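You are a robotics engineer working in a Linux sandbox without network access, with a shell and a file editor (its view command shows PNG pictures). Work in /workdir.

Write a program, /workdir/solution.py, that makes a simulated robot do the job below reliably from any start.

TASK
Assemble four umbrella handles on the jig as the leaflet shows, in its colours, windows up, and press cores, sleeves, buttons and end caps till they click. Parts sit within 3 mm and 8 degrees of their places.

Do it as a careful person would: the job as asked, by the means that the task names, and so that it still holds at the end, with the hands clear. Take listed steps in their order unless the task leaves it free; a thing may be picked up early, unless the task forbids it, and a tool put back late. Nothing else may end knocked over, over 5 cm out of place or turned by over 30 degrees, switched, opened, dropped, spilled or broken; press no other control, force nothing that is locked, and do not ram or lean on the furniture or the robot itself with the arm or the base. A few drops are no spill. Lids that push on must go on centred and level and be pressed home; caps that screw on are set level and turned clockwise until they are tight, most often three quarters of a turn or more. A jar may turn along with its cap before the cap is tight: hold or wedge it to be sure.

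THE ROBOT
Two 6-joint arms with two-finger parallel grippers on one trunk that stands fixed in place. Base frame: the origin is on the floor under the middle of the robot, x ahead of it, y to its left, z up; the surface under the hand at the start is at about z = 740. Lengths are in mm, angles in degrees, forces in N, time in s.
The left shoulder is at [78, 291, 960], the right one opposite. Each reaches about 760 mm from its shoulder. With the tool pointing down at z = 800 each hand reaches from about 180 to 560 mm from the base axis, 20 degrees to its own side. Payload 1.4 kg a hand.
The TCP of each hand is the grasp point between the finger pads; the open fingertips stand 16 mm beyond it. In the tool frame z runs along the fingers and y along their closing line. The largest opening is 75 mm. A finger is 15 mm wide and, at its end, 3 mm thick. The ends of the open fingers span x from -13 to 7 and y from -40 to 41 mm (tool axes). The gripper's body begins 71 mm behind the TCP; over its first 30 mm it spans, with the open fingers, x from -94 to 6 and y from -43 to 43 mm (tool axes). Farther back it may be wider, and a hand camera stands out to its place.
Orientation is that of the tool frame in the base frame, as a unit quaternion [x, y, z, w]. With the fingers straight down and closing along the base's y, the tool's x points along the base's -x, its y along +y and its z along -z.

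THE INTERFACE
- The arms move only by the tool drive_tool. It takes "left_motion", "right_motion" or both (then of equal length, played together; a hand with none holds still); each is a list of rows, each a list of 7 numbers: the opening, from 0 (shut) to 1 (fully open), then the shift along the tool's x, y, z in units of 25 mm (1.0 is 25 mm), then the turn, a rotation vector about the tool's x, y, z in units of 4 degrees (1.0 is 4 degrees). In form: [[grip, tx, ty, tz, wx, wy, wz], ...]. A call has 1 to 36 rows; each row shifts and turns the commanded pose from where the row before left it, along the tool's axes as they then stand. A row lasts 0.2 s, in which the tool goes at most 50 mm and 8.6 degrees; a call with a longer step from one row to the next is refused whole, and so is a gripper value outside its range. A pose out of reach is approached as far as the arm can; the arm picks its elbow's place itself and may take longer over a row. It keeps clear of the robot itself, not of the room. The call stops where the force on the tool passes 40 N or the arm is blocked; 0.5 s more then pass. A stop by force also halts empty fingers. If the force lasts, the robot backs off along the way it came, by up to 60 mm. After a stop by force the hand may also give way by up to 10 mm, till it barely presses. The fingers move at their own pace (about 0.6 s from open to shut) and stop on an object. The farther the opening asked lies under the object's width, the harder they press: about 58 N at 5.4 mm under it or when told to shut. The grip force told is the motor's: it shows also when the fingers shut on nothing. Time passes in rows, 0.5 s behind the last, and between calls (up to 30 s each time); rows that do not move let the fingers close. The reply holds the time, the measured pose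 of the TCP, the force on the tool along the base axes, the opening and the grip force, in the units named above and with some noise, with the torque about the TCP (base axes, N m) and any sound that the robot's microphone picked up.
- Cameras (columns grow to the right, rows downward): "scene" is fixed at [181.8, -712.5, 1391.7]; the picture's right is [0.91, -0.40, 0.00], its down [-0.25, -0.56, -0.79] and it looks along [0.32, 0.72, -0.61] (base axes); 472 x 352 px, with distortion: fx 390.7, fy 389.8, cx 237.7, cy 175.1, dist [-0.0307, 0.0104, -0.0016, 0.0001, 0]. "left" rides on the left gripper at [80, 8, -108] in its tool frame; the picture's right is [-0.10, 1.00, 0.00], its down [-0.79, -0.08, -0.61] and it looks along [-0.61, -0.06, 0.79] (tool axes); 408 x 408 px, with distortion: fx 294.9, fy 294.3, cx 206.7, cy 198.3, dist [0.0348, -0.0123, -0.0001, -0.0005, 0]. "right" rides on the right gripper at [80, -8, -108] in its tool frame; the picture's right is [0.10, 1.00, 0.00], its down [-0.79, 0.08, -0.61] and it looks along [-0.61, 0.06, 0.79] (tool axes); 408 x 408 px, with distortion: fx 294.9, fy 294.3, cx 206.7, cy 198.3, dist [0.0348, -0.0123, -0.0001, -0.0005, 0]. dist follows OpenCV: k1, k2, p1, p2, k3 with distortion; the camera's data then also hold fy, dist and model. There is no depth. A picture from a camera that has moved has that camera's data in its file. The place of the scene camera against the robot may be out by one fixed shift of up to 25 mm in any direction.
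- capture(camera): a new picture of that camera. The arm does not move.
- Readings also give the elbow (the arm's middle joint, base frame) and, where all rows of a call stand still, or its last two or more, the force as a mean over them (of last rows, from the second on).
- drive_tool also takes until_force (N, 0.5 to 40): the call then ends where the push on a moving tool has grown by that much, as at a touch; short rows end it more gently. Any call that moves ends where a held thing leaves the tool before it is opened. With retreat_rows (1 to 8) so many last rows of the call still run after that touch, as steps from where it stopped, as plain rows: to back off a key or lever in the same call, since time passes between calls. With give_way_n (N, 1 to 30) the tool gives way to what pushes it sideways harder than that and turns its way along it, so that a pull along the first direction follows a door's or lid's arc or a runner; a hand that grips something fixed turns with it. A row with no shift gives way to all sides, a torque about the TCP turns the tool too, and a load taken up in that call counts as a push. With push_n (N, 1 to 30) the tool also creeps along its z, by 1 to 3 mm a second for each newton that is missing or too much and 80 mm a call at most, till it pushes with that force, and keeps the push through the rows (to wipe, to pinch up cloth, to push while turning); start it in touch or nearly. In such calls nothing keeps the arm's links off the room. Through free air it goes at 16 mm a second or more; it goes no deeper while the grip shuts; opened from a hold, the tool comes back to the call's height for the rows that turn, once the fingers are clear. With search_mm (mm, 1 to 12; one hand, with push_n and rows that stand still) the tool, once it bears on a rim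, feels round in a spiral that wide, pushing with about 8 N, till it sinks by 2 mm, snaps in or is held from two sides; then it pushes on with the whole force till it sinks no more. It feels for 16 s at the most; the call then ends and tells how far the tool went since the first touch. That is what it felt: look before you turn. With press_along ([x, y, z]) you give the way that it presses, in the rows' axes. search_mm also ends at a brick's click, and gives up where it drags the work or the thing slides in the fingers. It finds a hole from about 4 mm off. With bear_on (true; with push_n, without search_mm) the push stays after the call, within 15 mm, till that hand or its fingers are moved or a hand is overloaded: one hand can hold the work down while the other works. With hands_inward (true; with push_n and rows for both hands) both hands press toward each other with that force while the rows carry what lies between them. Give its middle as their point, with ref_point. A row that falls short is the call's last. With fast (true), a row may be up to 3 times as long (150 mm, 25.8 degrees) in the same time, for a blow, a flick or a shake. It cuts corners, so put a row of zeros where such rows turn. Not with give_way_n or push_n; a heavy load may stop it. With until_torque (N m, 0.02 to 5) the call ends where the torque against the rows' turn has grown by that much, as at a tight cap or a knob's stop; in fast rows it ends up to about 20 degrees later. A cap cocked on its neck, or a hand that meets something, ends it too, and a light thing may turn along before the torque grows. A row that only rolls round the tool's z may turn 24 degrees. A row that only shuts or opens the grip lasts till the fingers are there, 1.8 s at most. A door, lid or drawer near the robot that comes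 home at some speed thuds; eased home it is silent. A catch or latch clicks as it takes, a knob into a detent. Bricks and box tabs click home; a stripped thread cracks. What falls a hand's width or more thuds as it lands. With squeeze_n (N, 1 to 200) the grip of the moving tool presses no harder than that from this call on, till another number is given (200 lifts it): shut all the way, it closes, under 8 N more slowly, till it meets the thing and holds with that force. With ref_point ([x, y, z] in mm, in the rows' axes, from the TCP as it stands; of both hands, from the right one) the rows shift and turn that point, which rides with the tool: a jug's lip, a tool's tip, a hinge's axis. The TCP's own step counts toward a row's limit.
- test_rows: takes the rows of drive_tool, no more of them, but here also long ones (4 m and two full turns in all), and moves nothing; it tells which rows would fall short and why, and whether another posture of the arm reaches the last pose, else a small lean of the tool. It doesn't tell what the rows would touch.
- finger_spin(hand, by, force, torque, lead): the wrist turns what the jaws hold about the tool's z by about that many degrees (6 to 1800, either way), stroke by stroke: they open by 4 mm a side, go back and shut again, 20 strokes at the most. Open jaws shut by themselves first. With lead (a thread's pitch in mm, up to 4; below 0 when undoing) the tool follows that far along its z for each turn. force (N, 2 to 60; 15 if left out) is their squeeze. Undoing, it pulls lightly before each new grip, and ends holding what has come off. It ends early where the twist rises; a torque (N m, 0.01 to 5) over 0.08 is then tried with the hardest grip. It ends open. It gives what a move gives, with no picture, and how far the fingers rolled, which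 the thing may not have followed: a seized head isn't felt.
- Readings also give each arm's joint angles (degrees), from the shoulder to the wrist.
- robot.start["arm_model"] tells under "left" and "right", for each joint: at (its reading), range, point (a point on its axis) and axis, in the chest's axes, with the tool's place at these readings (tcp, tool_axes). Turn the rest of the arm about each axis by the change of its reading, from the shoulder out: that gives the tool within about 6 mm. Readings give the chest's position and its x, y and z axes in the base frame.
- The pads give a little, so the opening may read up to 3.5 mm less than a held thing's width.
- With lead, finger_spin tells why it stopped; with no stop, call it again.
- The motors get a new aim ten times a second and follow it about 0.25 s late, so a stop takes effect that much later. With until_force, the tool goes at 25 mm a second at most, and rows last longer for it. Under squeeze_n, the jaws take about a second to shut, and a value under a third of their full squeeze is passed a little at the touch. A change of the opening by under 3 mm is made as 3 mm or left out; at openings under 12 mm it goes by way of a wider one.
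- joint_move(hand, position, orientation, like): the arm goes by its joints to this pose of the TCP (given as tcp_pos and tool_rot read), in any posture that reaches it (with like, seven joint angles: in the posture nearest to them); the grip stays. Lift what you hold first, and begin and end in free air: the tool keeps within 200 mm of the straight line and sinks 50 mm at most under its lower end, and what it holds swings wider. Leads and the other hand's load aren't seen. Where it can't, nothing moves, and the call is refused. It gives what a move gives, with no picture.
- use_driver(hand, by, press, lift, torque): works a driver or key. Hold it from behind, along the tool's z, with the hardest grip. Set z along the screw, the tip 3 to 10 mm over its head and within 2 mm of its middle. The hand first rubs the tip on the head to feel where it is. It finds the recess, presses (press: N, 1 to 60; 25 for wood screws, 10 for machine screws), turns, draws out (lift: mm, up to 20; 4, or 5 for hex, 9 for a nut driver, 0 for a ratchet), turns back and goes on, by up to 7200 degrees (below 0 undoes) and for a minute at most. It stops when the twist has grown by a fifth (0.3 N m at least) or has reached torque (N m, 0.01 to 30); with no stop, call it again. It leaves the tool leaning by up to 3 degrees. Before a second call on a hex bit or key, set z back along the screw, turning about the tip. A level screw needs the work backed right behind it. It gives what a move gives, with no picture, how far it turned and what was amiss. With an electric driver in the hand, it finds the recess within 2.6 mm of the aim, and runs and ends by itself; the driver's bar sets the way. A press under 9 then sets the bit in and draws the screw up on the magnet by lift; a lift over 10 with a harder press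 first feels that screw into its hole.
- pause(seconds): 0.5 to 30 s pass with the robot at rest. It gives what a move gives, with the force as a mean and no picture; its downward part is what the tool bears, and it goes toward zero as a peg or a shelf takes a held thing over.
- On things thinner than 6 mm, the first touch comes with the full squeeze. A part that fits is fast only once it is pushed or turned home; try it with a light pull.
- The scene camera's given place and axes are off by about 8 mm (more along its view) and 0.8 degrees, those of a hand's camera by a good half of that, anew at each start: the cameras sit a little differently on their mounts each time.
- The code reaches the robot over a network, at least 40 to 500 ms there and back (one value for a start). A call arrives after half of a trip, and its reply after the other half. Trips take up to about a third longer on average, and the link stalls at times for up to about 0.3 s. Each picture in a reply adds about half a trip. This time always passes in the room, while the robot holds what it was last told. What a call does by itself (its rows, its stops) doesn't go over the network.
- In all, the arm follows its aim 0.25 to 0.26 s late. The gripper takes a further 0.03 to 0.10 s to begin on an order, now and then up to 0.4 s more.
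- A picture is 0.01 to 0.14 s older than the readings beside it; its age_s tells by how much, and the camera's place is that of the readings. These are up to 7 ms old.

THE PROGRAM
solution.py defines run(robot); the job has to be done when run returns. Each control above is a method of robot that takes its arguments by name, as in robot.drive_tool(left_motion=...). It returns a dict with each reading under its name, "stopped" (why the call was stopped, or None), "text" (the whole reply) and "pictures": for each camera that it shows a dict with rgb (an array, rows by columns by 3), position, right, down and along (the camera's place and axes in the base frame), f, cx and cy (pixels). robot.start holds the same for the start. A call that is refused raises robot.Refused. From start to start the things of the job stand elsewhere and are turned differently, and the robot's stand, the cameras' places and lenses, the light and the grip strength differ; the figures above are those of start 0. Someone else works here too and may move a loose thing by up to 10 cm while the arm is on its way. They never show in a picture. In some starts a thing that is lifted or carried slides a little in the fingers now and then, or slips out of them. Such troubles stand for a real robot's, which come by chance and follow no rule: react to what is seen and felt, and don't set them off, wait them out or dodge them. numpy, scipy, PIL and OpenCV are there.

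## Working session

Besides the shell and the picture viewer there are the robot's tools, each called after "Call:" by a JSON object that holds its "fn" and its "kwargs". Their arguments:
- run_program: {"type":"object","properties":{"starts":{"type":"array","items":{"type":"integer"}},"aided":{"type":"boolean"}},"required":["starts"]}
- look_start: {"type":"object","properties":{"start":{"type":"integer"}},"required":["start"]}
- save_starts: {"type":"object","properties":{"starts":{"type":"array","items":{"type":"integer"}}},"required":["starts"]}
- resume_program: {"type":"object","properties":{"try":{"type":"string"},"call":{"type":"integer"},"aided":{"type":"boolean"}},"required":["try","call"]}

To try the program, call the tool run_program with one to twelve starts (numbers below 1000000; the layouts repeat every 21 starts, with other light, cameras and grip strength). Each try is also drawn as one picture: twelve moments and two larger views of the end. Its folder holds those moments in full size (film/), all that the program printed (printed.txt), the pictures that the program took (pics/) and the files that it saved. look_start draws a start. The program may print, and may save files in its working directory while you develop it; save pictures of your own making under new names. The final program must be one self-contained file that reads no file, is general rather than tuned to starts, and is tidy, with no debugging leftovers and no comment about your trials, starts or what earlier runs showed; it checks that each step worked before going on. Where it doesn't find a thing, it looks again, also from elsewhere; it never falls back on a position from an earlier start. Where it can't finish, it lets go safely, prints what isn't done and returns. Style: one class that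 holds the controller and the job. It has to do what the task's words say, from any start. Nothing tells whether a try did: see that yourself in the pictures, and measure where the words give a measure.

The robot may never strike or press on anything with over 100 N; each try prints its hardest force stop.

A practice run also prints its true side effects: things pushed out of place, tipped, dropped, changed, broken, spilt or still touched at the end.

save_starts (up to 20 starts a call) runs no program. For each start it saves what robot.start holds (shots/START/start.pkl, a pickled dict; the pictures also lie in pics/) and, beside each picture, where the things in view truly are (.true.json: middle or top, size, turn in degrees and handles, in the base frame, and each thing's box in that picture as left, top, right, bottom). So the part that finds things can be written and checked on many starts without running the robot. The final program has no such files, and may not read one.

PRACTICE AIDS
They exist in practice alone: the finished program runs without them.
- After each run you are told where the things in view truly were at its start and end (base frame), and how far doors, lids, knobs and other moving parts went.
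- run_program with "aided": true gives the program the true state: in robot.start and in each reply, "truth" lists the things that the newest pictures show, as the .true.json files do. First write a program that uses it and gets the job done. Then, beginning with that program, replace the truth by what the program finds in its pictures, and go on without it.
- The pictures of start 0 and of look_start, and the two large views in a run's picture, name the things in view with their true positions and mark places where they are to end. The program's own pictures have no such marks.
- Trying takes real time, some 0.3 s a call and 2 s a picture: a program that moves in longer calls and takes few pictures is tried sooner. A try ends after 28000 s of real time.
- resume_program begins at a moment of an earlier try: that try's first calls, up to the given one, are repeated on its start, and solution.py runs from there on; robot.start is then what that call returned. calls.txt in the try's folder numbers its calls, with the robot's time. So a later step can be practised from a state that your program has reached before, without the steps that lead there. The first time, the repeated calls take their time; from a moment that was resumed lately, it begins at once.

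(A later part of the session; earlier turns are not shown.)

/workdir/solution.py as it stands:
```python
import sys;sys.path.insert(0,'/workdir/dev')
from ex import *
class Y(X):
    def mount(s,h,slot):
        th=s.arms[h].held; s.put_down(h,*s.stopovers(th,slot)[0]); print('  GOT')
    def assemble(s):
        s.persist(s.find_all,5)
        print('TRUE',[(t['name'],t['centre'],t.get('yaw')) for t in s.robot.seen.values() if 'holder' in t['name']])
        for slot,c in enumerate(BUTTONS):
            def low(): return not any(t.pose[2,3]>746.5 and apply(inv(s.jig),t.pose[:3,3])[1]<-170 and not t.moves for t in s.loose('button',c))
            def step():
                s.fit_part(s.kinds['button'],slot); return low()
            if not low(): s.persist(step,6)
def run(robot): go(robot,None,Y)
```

Call:
{"fn": "run_program", "kwargs": {"starts": [73518,105015,1265,12605], "aided": true}}

```text
start 73518: the program ran to its end; ended at 192 s after 102 calls; force stops 0; side effects: none; picture: runs/076_start73518/film.png
truly, at the start (base frame, mm): beige catch middle [374.0, -1.0, 753.0], turned -146.0 degrees; beige catch middle [504.0, 10.0, 761.0], turned 133.0 degrees; beige catch middle [345.0, 62.0, 753.0], turned 130.0 degrees; beige catch middle [368.0, -427.0, 753.0], turned 106.0 degrees; sprung core middle [359.0, -147.0, 767.0], turned 180.0 degrees; sprung core middle [359.0, -209.0, 767.0], turned -180.0 degrees; sprung core middle [359.0, -271.0, 767.0], turned 180.0 degrees; sprung core middle [359.0, -333.0, 767.0], turned 180.0 degrees; black grip sleeve middle [316.0, 285.0, 770.0], turned 179.0 degrees; blue grip sleeve middle [318.0, 409.0, 770.0], turned 179.0 degrees; pink grip sleeve middle [317.0, 347.0, 770.0],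 turned 179.0 degrees; teal grip sleeve middle [315.0, 223.0, 770.0], turned 179.0 degrees; red button middle [292.0, -285.0, 744.0], turned 146.0 degrees; white button middle [572.0, -374.0, 744.0], turned -33.0 degrees; black button middle [459.0, -317.0, 754.0], turned -12.0 degrees; yellow button middle [560.0, -65.0, 744.0], turned -11.0 degrees
truly, at the end (base frame, mm): beige catch middle [374.0, -1.0, 753.0], turned -146.0 degrees; beige catch middle [504.0, 10.0, 761.0], turned 133.0 degrees; beige catch middle [345.0, 62.0, 753.0], turned 130.0 degrees; beige catch middle [368.0, -427.0, 753.0], turned 106.0 degrees; sprung core middle [359.0, -147.0, 767.0], turned 180.0 degrees; sprung core middle [359.0, -209.0, 767.0], turned -180.0 degrees; sprung core middle [359.0, -271.0, 767.0], turned 180.0 degrees; sprung core middle [359.0, -333.0, 767.0], turned 180.0 degrees; black grip sleeve middle [316.0, 285.0, 770.0], turned 179.0 degrees; blue grip sleeve middle [318.0, 409.0, 770.0], turned 179.0 degrees; pink grip sleeve middle [317.0, 347.0, 770.0], turned 179.0 degrees; teal grip sleeve middle [315.0, 223.0, 770.0], turned 179.0 degrees; red button middle [292.0, -285.0, 744.0], turned 146.0 degrees; white button middle [572.0, -374.0, 744.0], turned -33.0 degrees; black button middle [306.0, -48.0, 744.0], turned 120.0 degrees; yellow button middle [560.0, -65.0, 744.0], turned -11.0 degrees

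start 105015: the program ran to its end; ended at 154 s after 76 calls; force stops 0; side effects: none; picture: runs/076_start105015/film.png
truly, at the start (base frame, mm): beige catch middle [567.0, -405.0, 753.0], turned -138.0 degrees; beige catch middle [598.0, -330.0, 753.0], turned 87.0 degrees; beige catch middle [347.0, -22.0, 753.0], turned 2.0 degrees; beige catch middle [275.0, -276.0, 753.0], turned -132.0 degrees; sprung core middle [354.0, -113.0, 767.0], turned -178.0 degrees; sprung core middle [357.0, -175.0, 767.0], turned -178.0 degrees; sprung core middle [359.0, -237.0, 767.0], turned -178.0 degrees; sprung core middle [361.0, -299.0, 767.0], turned -178.0 degrees; black grip sleeve middle [332.0, 379.0, 770.0], turned 166.0 degrees; blue grip sleeve middle [362.0, 500.0, 770.0], turned 166.0 degrees; pink grip sleeve middle [347.0, 440.0, 770.0], turned 166.0 degrees; teal grip sleeve middle [317.0, 319.0, 770.0], turned 166.0 degrees; white button middle [511.0, 114.0, 752.0], turned 4.0 degrees; black button middle [511.0, 216.0, 752.0], turned 90.0 degrees; yellow button middle [577.0, -121.0, 744.0], turned 34.0 degrees; end cap middle [517.0, 448.0, 770.0], turned -161.0 degrees
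truly, at the end (base frame, mm): beige catch middle [567.0, -405.0, 753.0], turned -138.0 degrees; beige catch middle [598.0, -330.0, 753.0], turned 87.0 degrees; beige catch middle [347.0, -22.0, 753.0], turned 2.0 degrees; beige catch middle [275.0, -276.0, 753.0], turned -132.0 degrees; sprung core middle [354.0, -113.0, 767.0], turned -178.0 degrees; sprung core middle [357.0, -175.0, 767.0], turned -178.0 degrees; sprung core middle [359.0, -237.0, 767.0], turned -178.0 degrees; sprung core middle [361.0, -299.0, 767.0], turned -178.0 degrees; black grip sleeve middle [332.0, 379.0, 770.0], turned 166.0 degrees; blue grip sleeve middle [362.0, 500.0, 770.0], turned 166.0 degrees; pink grip sleeve middle [347.0, 440.0, 770.0], turned 166.0 degrees; teal grip sleeve middle [317.0, 319.0, 770.0], turned 166.0 degrees; red button middle [537.0, -242.0, 744.0], turned 178.0 degrees; white button middle [511.0, 114.0, 752.0], turned 4.0 degrees; black button middle [511.0, 216.0, 752.0], turned 90.0 degrees; end cap middle [517.0, 448.0, 770.0], turned -161.0 degrees

start 1265: the program ran to its end; ended at 219 s after 122 calls; force stops 0; side effects: none; picture: runs/076_start1265/film.png
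truly, at the start (base frame, mm): beige catch middle [516.0, -522.0, 753.0], turned 135.0 degrees; beige catch middle [381.0, 54.0, 753.0], turned -46.0 degrees; beige catch middle [278.0, -174.0, 753.0], turned -102.0 degrees; beige catch middle [283.0, -345.0, 753.0], turned -145.0 degrees; sprung core middle [359.0, -197.0, 767.0], turned 180.0 degrees; sprung core middle [359.0, -259.0, 767.0], turned -180.0 degrees; sprung core middle [359.0, -321.0, 767.0], turned 180.0 degrees; sprung core middle [359.0, -383.0, 767.0], turned 180.0 degrees; black grip sleeve middle [346.0, 309.0, 770.0], turned 175.0 degrees; blue grip sleeve middle [356.0, 433.0, 770.0], turned 175.0 degrees; pink grip sleeve middle [351.0, 371.0, 770.0], turned 175.0 degrees; teal grip sleeve middle [341.0, 248.0, 770.0], turned 175.0 degrees; red button middle [477.0, -400.0, 754.0], turned -56.0 degrees; white button middle [320.0, -132.0, 744.0], turned -139.0 degrees; black button middle [256.0, -261.0, 744.0], turned -48.0 degrees; yellow button middle [566.0, -299.0, 744.0], turned -36.0 degrees
truly, at the end (base frame, mm): beige catch middle [516.0, -522.0, 753.0], turned 135.0 degrees; beige catch middle [381.0, 54.0, 753.0], turned -46.0 degrees; beige catch middle [278.0, -174.0, 753.0], turned -102.0 degrees; beige catch middle [283.0, -345.0, 753.0], turned -145.0 degrees; sprung core middle [359.0, -197.0, 767.0], turned 180.0 degrees; sprung core middle [359.0, -259.0, 767.0], turned -180.0 degrees; sprung core middle [359.0, -321.0, 767.0], turned 180.0 degrees; sprung core middle [359.0, -383.0, 767.0], turned 180.0 degrees; black grip sleeve middle [346.0, 309.0, 770.0], turned 175.0 degrees; pink grip sleeve middle [351.0, 371.0, 770.0], turned 175.0 degrees; teal grip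 sleeve middle [341.0, 248.0, 770.0], turned 175.0 degrees; red button middle [307.0, 114.0, 744.0], turned 105.0 degrees; white button middle [320.0, -132.0, 744.0], turned -139.0 degrees; black button middle [256.0, -261.0, 744.0], turned -48.0 degrees; yellow button middle [566.0, -299.0, 744.0], turned -36.0 degrees; end cap middle [480.0, 294.0, 770.0], turned -137.0 degrees

start 12605: the program ran to its end; ended at 201 s after 105 calls; force stops 0; side effects: none; picture: runs/076_start12605/film.png
truly, at the start (base frame, mm): beige catch middle [516.0, -522.0, 753.0], turned 135.0 degrees; beige catch middle [381.0, 54.0, 753.0], turned -46.0 degrees; beige catch middle [278.0, -174.0, 753.0], turned -102.0 degrees; beige catch middle [283.0, -345.0, 753.0], turned -145.0 degrees; sprung core middle [359.0, -197.0, 767.0], turned 180.0 degrees; sprung core middle [359.0, -259.0, 767.0], turned -180.0 degrees; sprung core middle [359.0, -321.0, 767.0], turned 180.0 degrees; sprung core middle [359.0, -383.0, 767.0], turned 180.0 degrees; black grip sleeve middle [346.0, 309.0, 770.0], turned 175.0 degrees; blue grip sleeve middle [356.0, 433.0, 770.0], turned 175.0 degrees; pink grip sleeve middle [351.0, 371.0, 770.0], turned 175.0 degrees; teal grip sleeve middle [341.0, 248.0, 770.0], turned 175.0 degrees; red button middle [477.0, -400.0, 754.0], turned -56.0 degrees; white button middle [320.0, -132.0, 744.0], turned -139.0 degrees; black button middle [256.0, -261.0, 744.0], turned -48.0 degrees; yellow button middle [566.0, -299.0, 744.0], turned -36.0 degrees
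truly, at the end (base frame, mm): beige catch middle [516.0, -522.0, 753.0], turned 135.0 degrees; beige catch middle [381.0, 54.0, 753.0], turned -46.0 degrees; beige catch middle [283.0, -345.0, 753.0], turned -145.0 degrees; sprung core middle [359.0, -321.0, 767.0], turned 180.0 degrees; sprung core middle [359.0, -383.0, 767.0], turned 180.0 degrees; black grip sleeve middle [346.0, 309.0, 770.0], turned 175.0 degrees; blue grip sleeve middle [356.0, 433.0, 770.0], turned 175.0 degrees; pink grip sleeve middle [351.0, 371.0, 770.0], turned 175.0 degrees; teal grip sleeve middle [341.0, 248.0, 770.0], turned 175.0 degrees; red button middle [305.0, 116.0, 744.0], turned -105.0 degrees; end cap middle [480.0, 294.0, 770.0], turned -137.0 degrees; end cap middle [459.0, 416.0, 770.0], turned -137.0 degrees; end cap middle [469.0, 355.0, 770.0], turned -137.0 degrees; end cap middle [490.0, 233.0, 770.0], turned -137.0 degrees; sleeve holder middle [351.0, 340.0, 747.0], turned -95.0 degrees; cap holder middle [474.0, 324.0, 749.0], turned -80.0 degrees
```

```bash
cd /workdir; cp dev/final_ctx18a.py solution.py; for s in 73518 1265; do echo "## $s"; grep -E "STOCK|TRUE" runs/076_start$s/out.txt | cut -c1-250; bash tmp/lg.sh 076 $s 0 999 | head -30; done; sed -n 117,132p src/c_models.py; sed -n 92,215p src/f_find.py
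```

```text
## 73518
STOCK call 80 fixtures [[317.0, 206.0, 745.0], [359.0, -240.0, 745.0], [356.0, 282.0, 745.0], 'tray (466 -248 753) yaw -6 tilt 0', [533.0, 396.0, 745.0], [704.0, 702.0, 880.0], [723.0, 25.0, 880.0]]
TRUE []
 find_jig left True (522 67 782) yaw -1 tilt 0
 find_jig right True (526 70 782) yaw 0 tilt 0
STOCK call 80 fixtures [[317.0, 206.0, 745.0], [359.0, -240.0, 745.0], [356.0, 282.0, 745.0], 'tray (466 -248 753) yaw -6 tilt 0', [533.0, 396.0, 745.0], [704.0, 702.0, 8
FIND_ALL True
TRUE []
== button 2 call 80
 inspect[80+5] black button (456 -316 761) yaw -24 tilt 48 s0.88 -> (459 -317 755) yaw -10 tilt 3 s0.82 T(459 -317 754) yaw -12.0 tilt 0
 pick[85] right cost 0.5 w 11.2 open 25.2 [ -1.9 0. 17.4 0. -20. 0. ] tool [ -4. -18. -10.]
 locate[87] button True [-0.22 1.77 0.93 0.1 0.16 -2.19] T(459 -317 754) yaw -12.0 tilt 0
 locate[89] button True [-1.34 -0.29 0.9 -0.14 1.29 1. ] T(459 -317 754) yaw -12.0 tilt 0
 locate[91] button True [-0.89 0.28 -0.33 0.15 0.97 0.45] T(459 -317 754) yaw -12.0 tilt 0
 floor -3.15
 settle 0.97 in 1 
 grip[96] gap 10.4 Q 0.60 [-0.54 -0. 0.22 0.36 -1. -0.05] 
 settle 0.82 in 0 
 GOT
== end call 102
drag left [0. 0. 0. 0. 0. 0. 0. 0. 0. 0. 0. 0.]
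drag right [ 0.02 0.14 -0.03 -0.04 -0.1 -0.07 0.03 0.05 -0.09 0.09 -0.01 0.01]
## 1265
STOCK call 82 fixtures [[339.0, 233.0, 745.0], [359.0, -288.0, 745.0], [473.0, 325.0, 745.0], 'tray (476 -292 751) yaw -1 tilt 0', [705.0, 668.0, 880.0], [720.0, -24.0, 880.0]]
TRUE []
 find_jig left True (520 18 782) yaw -2 tilt 0
 find_jig right True (523 20 782) yaw -0 tilt 0
STOCK call 82 fixtures [[339.0, 233.0, 745.0], [359.0, -288.0, 745.0], [473.0, 325.0, 745.0], 'tray (476 -292 751) yaw -1 tilt 0', [705.0, 668.0, 880.0], [720.0, -24.0, 8
FIND_ALL True
TRUE []
== button 0 call 82
 inspect[82+5] red button (476 -399 755) yaw -53 tilt 4 s0.95 -> (477 -397 753) yaw -59 tilt 4 s0.93 T(477 -400 754) yaw -56.0 tilt 0
 stage? red button (477 -397 753) yaw -59 tilt 4 s0.93 direct None
 pick[87] right cost 5.6 w 16.3 open 30.3 [ 0. 3.5 15. 0. -0. 90. ] tool [ 3. -2. 31.]
 locate[89] button True [ 1.61 -0.18 0.33 -0.95 0.3 3.24] T(477 -400 754) yaw -56.0 tilt 0
 locate[91] button True [-0.65 0.26 0.37 0.69 0.17 1.16] T(477 -400 754) yaw -56.0 tilt 0
 locate[93] button True [ 0.77 -0.3 -0.46 0.33 -0.05 -0.08] T(477 -400 754) yaw -56.0 tilt 0
 settle 11.41 in 6 [-0.51 -1.04 9.08 0.05 -0.57 -0.13]
Trying again: the fingers do not get round the button
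 in pick < shift_aside < fit_part < persist call 99
== button 0 call 101
 inspect[101+4] red button (478 -399 753) yaw -55 tilt 4 s0.93 -> (477 -399 754) yaw -54 tilt 3 s0.83 T(477 -400 754) yaw -56.0 tilt 0
 stage? red button (477 -399 754) yaw -54 tilt 3 s0.83 direct None
 pick[105] right cost 6.7 w 19.0 open 33.0 [-1.1 -0.9 15.9 1.4 -7.2 55.6] tool [ 0. -6. 1.]
 locate[107] button True [-0.32 1.6 -0.06 0.07 -1.74 -2.03] T(477 -400 754) yaw -56.0 tilt 0
 locate[109] button True [ 0.11 -0.16 -0.6 0.87 0.68 0.77] T(477 -400 754) yaw -56.0 tilt 0
 locate[111] button True [ 1.09 -0.44 -0.44 -1.04 -0.11 -0.67] T(477 -400 754) yaw -56.0 tilt 0
 settle 0.51 in 2 
 grip[116] gap 18.7 Q 0.76 [ 0.22 0.21 0.05 -0.56 0.13 0.22] 
 settle 0.81 in 0 
 STAGED red button (306 114 746) yaw 104 tilt 0 s0.83 call 122
== end call 122
drag left [0. 0. 0. 0. 0. 0. 0. 0. 0. 0. 0. 0.]
drag right [-0.03 0.09 -0.09 -0.01 -0.03 -0.02 -0.02 0.1 0.11 0.12 0.05 0.07]
def tray_shape():
    """The holder with two rails; its frame is in the middle of its plate's top."""
    rail = 13.5, 37.7, -113.5, 113.5, 0, 7.8
    edges = [rectangle(-42.2, 42.2, -121.5, 121.5, 0, step=8), block_edges(*rail, step=8)]
    edges += [line((x, -113.5, z), (x, 113.5, z), step=8)
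              for x, z in ((-29.4, 0), (-29.4, 12.5), (-24.3, 12.5), (-16.4, 12.5), (-11.6, 12.5), (-11.6, 0))]
    solids = [block(-42.2, 42.2, -121.5, 121.5, -10, 0), block(*rail), block(-29.4, -11.6, -113.5, 113.5, 0, 12.5)]
    return shape(edges, solids)


# ---------------------------------------------------------------------------------- grasps

FINGER_CUTS = ((16, -5, 2.8), (12, -9, 3.5), (7, -13.5, 4.4), (1, -18.5, 5.4), (-7, -26, 6.8), (-16, -34, 9.5),
               (-26, -43, 13.7), (-38, -57, 18.5), (-54, -78, 23))      # z, x of the finger's back, its thickness
# Points on fingers, body, wrist and camera, in the tool's frame, each with the side that it opens to.
SKIN = np.array([(x, side * y, z, side) for z, back, thick in FINGER_CUTS
                raise RuntimeError('the jig is not to be seen')
        return more

    def survey(self):
        """Finds all the parts that are not yet on the jig."""
        views = self.sweep()
        if self.sightings is not None:
            views += self.calibrate(views)
        for x, y in ((45, 110), (45, 0), (45, -110), (-25, -80), (-25, 80)):
            for view in self.look_at(apply(self.jig, (x, y, -32))):
                if self.sightings is not None:
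                    self.sight_jig(view)
                views.append(view)
        for view in views if self.sightings is not None else []:
            self.place_view(view)
        self.sightings = None
        self.take_stock(views)

    def take_stock(self, views):
        """Lists the loose parts anew from views of the whole table, the big ones first."""
        self.forget(self.loose())
        self.map_table(views)
        for kind in sorted(self.kinds.values(), key=lambda kind: -kind.area[1] - 1000 * kind.round):
            for colour in dict.fromkeys(kind.colours):
                self.things += self.spot(views, kind, colour, self.wanted(kind, colour))

    def agreement(self, thing, views):
        """How well the edges in some views agree with a thing, and the pose at which they do."""
        pose, doubt, qualities = thing.pose, upright_doubt(thing.pose, (3, 3, 1.5), (2, 2, 5)), []
        for view in views:
            blockers = self.surroundings().planes @ shift(z=2.5) @ view.pose
            result = measure(sharpen(view, *thing.kind.contrast), thing.kind, pose, doubt, blockers=blockers, reach=8)
            pose, qualities = result.place, qualities + [result.quality]
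        return np.mean(qualities), pose

    def find_again(self, thing):
        """Forgets a thing and looks closely at its place; gives the views and what is found there, or None."""
        place = thing.pose[:3, 3]
        views = self.look_at(place, 2, skip=thing)
        self.forget([thing])
        for fixture in self.fixtures:
            if views and len(fixture.shape.edges) and (np.abs(apply(inv(fixture.pose), place)) < (65, 145, 30)).all():
                fixture.pose = (self.find_tray(views[:1], fixture.pose) or fixture).pose
        for view in views:
            self.mask_walls(view, place)
        finds = self.spot(views, thing.kind, thing.colour, 1, place)
        if views and thing.score > .6:
            quality, pose = self.agreement(thing, views)
            if quality > max([.6] + [self.agreement(found, views)[0] + .01 for found in finds]):
                return views, Record(pose=pose, score=thing.score)
        return views, finds[0] if finds else None

    def inspect(self, thing):
        """Tells whether a thing lies where it should or near by, and corrects its pose; forgets it if not."""
        for _ in range(3):
            views, found = self.find_again(thing)
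            if found is None:
                continue
            pose = alike(thing.kind, found.pose, thing.pose)
            confirmed = thing.score > .42 and norm(untwist(inv(thing.pose) @ pose)) < 25
            if thing.kind.keyed:
                on_holder = pose[2, 3] > TABLE + thing.kind.rests[0][2, 3] + 5
                pose = find_roll(thing.kind.shape, pose, views, 0 if confirmed or on_holder else 170)
            if pose[:3, 2] @ thing.pose[:3, 2] < .5:
                thing.sides = None
            thing.pose, thing.score, thing.doubt = pose, found.score, upright_doubt(pose, (3, 3, 1.7), (2, 2, 4))
            lies_flat = thing.kind.round and abs(pose[2, 0]) > .7
            for _ in range(2 if lies_flat else 0):
                thing.doubt = upright_doubt(thing.pose, 7, (10, 10, 1))
                for view in views:
                    self.locate(thing, view)
                thing.doubt = spread(2.5, 4)
            if found.score > (.42 if confirmed else .55):
                self.things.append(thing)
                return True
        self.blanks.append(thing)
        return False

    def map_table(self, views):
        """Works out where the table is bare, and where the holders and the leaflet stand."""
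        votes = {name: np.zeros(CELLS.shape[:2]) for name in ('seen', 'table', 'wood', 'white')}
        for view in views:
            pixels, seen = in_sight(view, CELLS)
            tones = sample(view.tone, pixels)
            for name in votes:
                votes[name] += seen if name == 'seen' else seen & painted(tones, name)
        bare = (votes['table'] > .35 * votes['seen']) & (CELLS[..., 1] < self.jig[1, 3] + TABLE_SIDE)
        self.bare = cv2.morphologyEx(np.uint8(bare), cv2.MORPH_OPEN, np.ones((5, 5)))
        self.top = cv2.convexHull(np.float32(CELLS[self.bare > 0, :2]))
        wood = (votes['wood'] > .5 * votes['seen']) & (votes['seen'] > 1)
        paper = (votes['table'] < 1) & (votes['white'] > .5 * votes['seen'])
        paper &= apply(inv(self.jig), CELLS)[..., 0] > 50
        self.wood, self.fixtures, trays = CELLS[wood], [], []
        for mask, rise in ((wood, (0, 0, 10)), (paper, (100, 0, 280))):
            count, labels = cv2.connectedComponents(cv2.morphologyEx(np.uint8(mask), cv2.MORPH_OPEN, np.ones((3, 3))))
            for cells in (CELLS[labels == label, :2] for label in range(1, count)):
                if len(cells) > 120:
                    centre, size, angle = cv2.minAreaRect(np.float32(cells))
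                    pose = shift(*centre, TABLE + 10) @ turn('z', angle + 90 * (size[0] > size[1]))
                    foot = cv2.approxPolyDP(cv2.convexHull(np.float32(cells)), 3, True)[:, 0]
                    foot = foot if mask is paper and 2 < len(foot) < 10 else cv2.boxPoints((centre, size, angle))
                    foot = np.insert(foot, 2, TABLE, axis=1)
                    trays.append(abs(min(size) - 86) < 9 and self.find_tray(views, pose))
                    self.fixtures.append(Record(pose=np.eye(4), shape=plain([np.vstack([foot, foot + rise])])))
        if any(trays):
            best = np.argmax([tray.quality if tray else 0 for tray in trays])
            self.fixtures[best] = trays[best]

    @staticmethod
    def find_tray(views, guess):
        """The holder with two rails if it stands near a pose, else None."""
        model, doubt = tray_shape(), spread([4, 4, 2], [.5, .5, 2])
        near = sorted(views, key=lambda view: np.abs(apply(inv(view.pose), guess[:3, 3]) - (0, -40, 200)) @ (1, 1, .5))
        fits = [(fit(sharpen(view), model, inv(view.pose) @ guess @ turn('z', flip), doubt, reach=12,
                     widths=(4, 3, 2, 1.4, 1)), view) for view in near[:2] for flip in (0, 180)]
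        result, view = max(fits, key=lambda pair: pair[0].quality * pair[0].support ** .2)
        if result.quality > .6:
            return Record(pose=view.pose @ result.pose, shape=model, quality=result.quality)
        return None

    def floor(self, kind, place):
        """The height of what a part would lie on at a place; a round part hides most of its holder."""
        if kind.round:
            return TABLE + 10 * (np.sum(norm((self.wood - place)[:, :2], axis=1) < 55) > 40)
```

```bash
cd /workdir && cmp solution.py dev/final_ctx18a.py && echo SAME && wc -l solution.py && python -m py_compile solution.py && echo COMPILES && grep -nE "open\(|pickle|np\.load|imread|imwrite|truth|import " solution.py | head -30; grep -nE "^class |^def run" solution.py; ls runs | tail -8
```

```text
SAME
2537 solution.py
COMPILES
9:from contextlib import suppress
10:from functools import partial
11:from itertools import product
12:from types import SimpleNamespace as Record
14:import cv2
15:import numpy as np
16:from numpy.linalg import inv, norm
17:from scipy.linalg import block_diag
18:from scipy.spatial import ConvexHull
19:from scipy.spatial.transform import Rotation
910:class Assembler:
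2536:def run(robot):
075_start735009
075_start73518
075_start8403
075_start94519
076_start105015
076_start12605
076_start1265
076_start73518
```

```bash
cd /workdir && grep -niE "trial|practice|debug|todo|start [0-9]|earlier run|aided" solution.py | head; sed -n 1,20p solution.py; tail -45 solution.py; for d in runs/074_start* runs/075_start*; do echo "$d: $(wc -l < $d/printed.txt) | $(tail -1 $d/printed.txt | cut -c1-110)"; done
```

```text
"""Assembles four umbrella handles on the jig: cores, catches, sleeves, buttons, end caps.

The hand cameras find the parts by their colours and edges.  Every sight of the jig also tells where
the soft arms truly are.  Each part is felt into its mate and pressed till its click is heard.

Lengths are in mm and angles in degrees.  A pose is a 4 x 4 matrix.  The frame of the jig and of
every part has x along the pegs toward the jig's wall and z up, as the part sits when assembled.
"""
from contextlib import suppress
from functools import partial
from itertools import product
from types import SimpleNamespace as Record

import cv2
import numpy as np
from numpy.linalg import inv, norm
from scipy.linalg import block_diag
from scipy.spatial import ConvexHull
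from scipy.spatial.transform import Rotation

        if obstacle:
            obstacle.berth = kind.clear
            if self.inspect(obstacle):
                self.shift_aside(obstacle, obstacle.kind.colours.index(obstacle.colour))
        elif thing and self.inspect(thing):
            leans = kind.leaning and abs(thing.pose[2, 2]) < .96
            plan = None if leans else self.plan(thing, kind.fitting, target)
            if plan and plan.cost < 4 or not self.shift_aside(thing, slot, plan):
                self.pick(thing, plan, True)
                self.mount(plan.hand, slot)
        return self.fitted(kind, slot)

    def fit_all(self, kind, slots):
        """Fits a kind of part to some handles, first where nothing lies near its way; gives those that have got it."""
        waiting = list(slots)
        while waiting:
            slot = min(waiting, key=lambda slot: len(self.obstacles(kind, slot, 20)))
            waiting.remove(slot)
            self.persist(partial(self.fit_part, kind, slot), 24)
        return [slot for slot in slots if self.fitted(kind, slot)]

    def withdraw(self):
        """Takes both hands back to where they began, high over the table."""
        for hand in HANDS:
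            self.park(hand)
        for hand, arm in self.arms.items():
            self.steer(hand, [arm.home], .5)
        return True

    def assemble(self):
        """Does each step of the leaflet for all four handles before the next, and says what is left undone."""
        self.persist(self.find_all, 5)
        slots = range(4) if self.things else []
        for kind in self.kinds.values():
            if kind.name in ('core', 'sleeve'):
                self.persist(self.clear_jig, 20)
            slots = self.fit_all(kind, slots)
        self.persist(self.withdraw, 3)
        missing = [f'{kind.name} of handle {slot + 1}'
                   for kind in self.kinds.values() for slot in range(4) if not self.fitted(kind, slot)]
        print('Not done: ' + ', '.join(missing) if missing else 'All four handles are assembled.')


def run(robot):
    Assembler(robot).assemble()
runs/074_start105015: 5 | All four handles are assembled.
runs/074_start210016: 1 | All four handles are assembled.
runs/074_start21007: 1 | All four handles are assembled.
runs/074_start3150: 2 | All four handles are assembled.
runs/074_start420017: 2 | All four handles are assembled.
runs/074_start42009: 1 | All four handles are assembled.
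runs/074_start630004: 2 | All four handles are assembled.
runs/074_start63012: 1 | All four handles are assembled.
runs/074_start7352: 1 | All four handles are assembled.
runs/074_start840008: 3 | All four handles are assembled.
runs/074_start84014: 1 | All four handles are assembled.
runs/074_start945020: 2 | All four handles are assembled.
runs/075_start12605: 2 | All four handles are assembled.
runs/075_start147015: 1 | All four handles are assembled.
runs/075_start16806: 1 | All four handles are assembled.
runs/075_start25210: 3 | All four handles are assembled.
runs/075_start315017: 1 | All four handles are assembled.
runs/075_start33611: 2 | All four handles are assembled.
runs/075_start4201: 2 | All four handles are assembled.
runs/075_start52513: 1 | All four handles are assembled.
runs/075_start735009: 1 | All four handles are assembled.
runs/075_start73518: 13 | All four handles are assembled.
runs/075_start8403: 2 | All four handles are assembled.
runs/075_start94519: 1 | All four handles are assembled.
```

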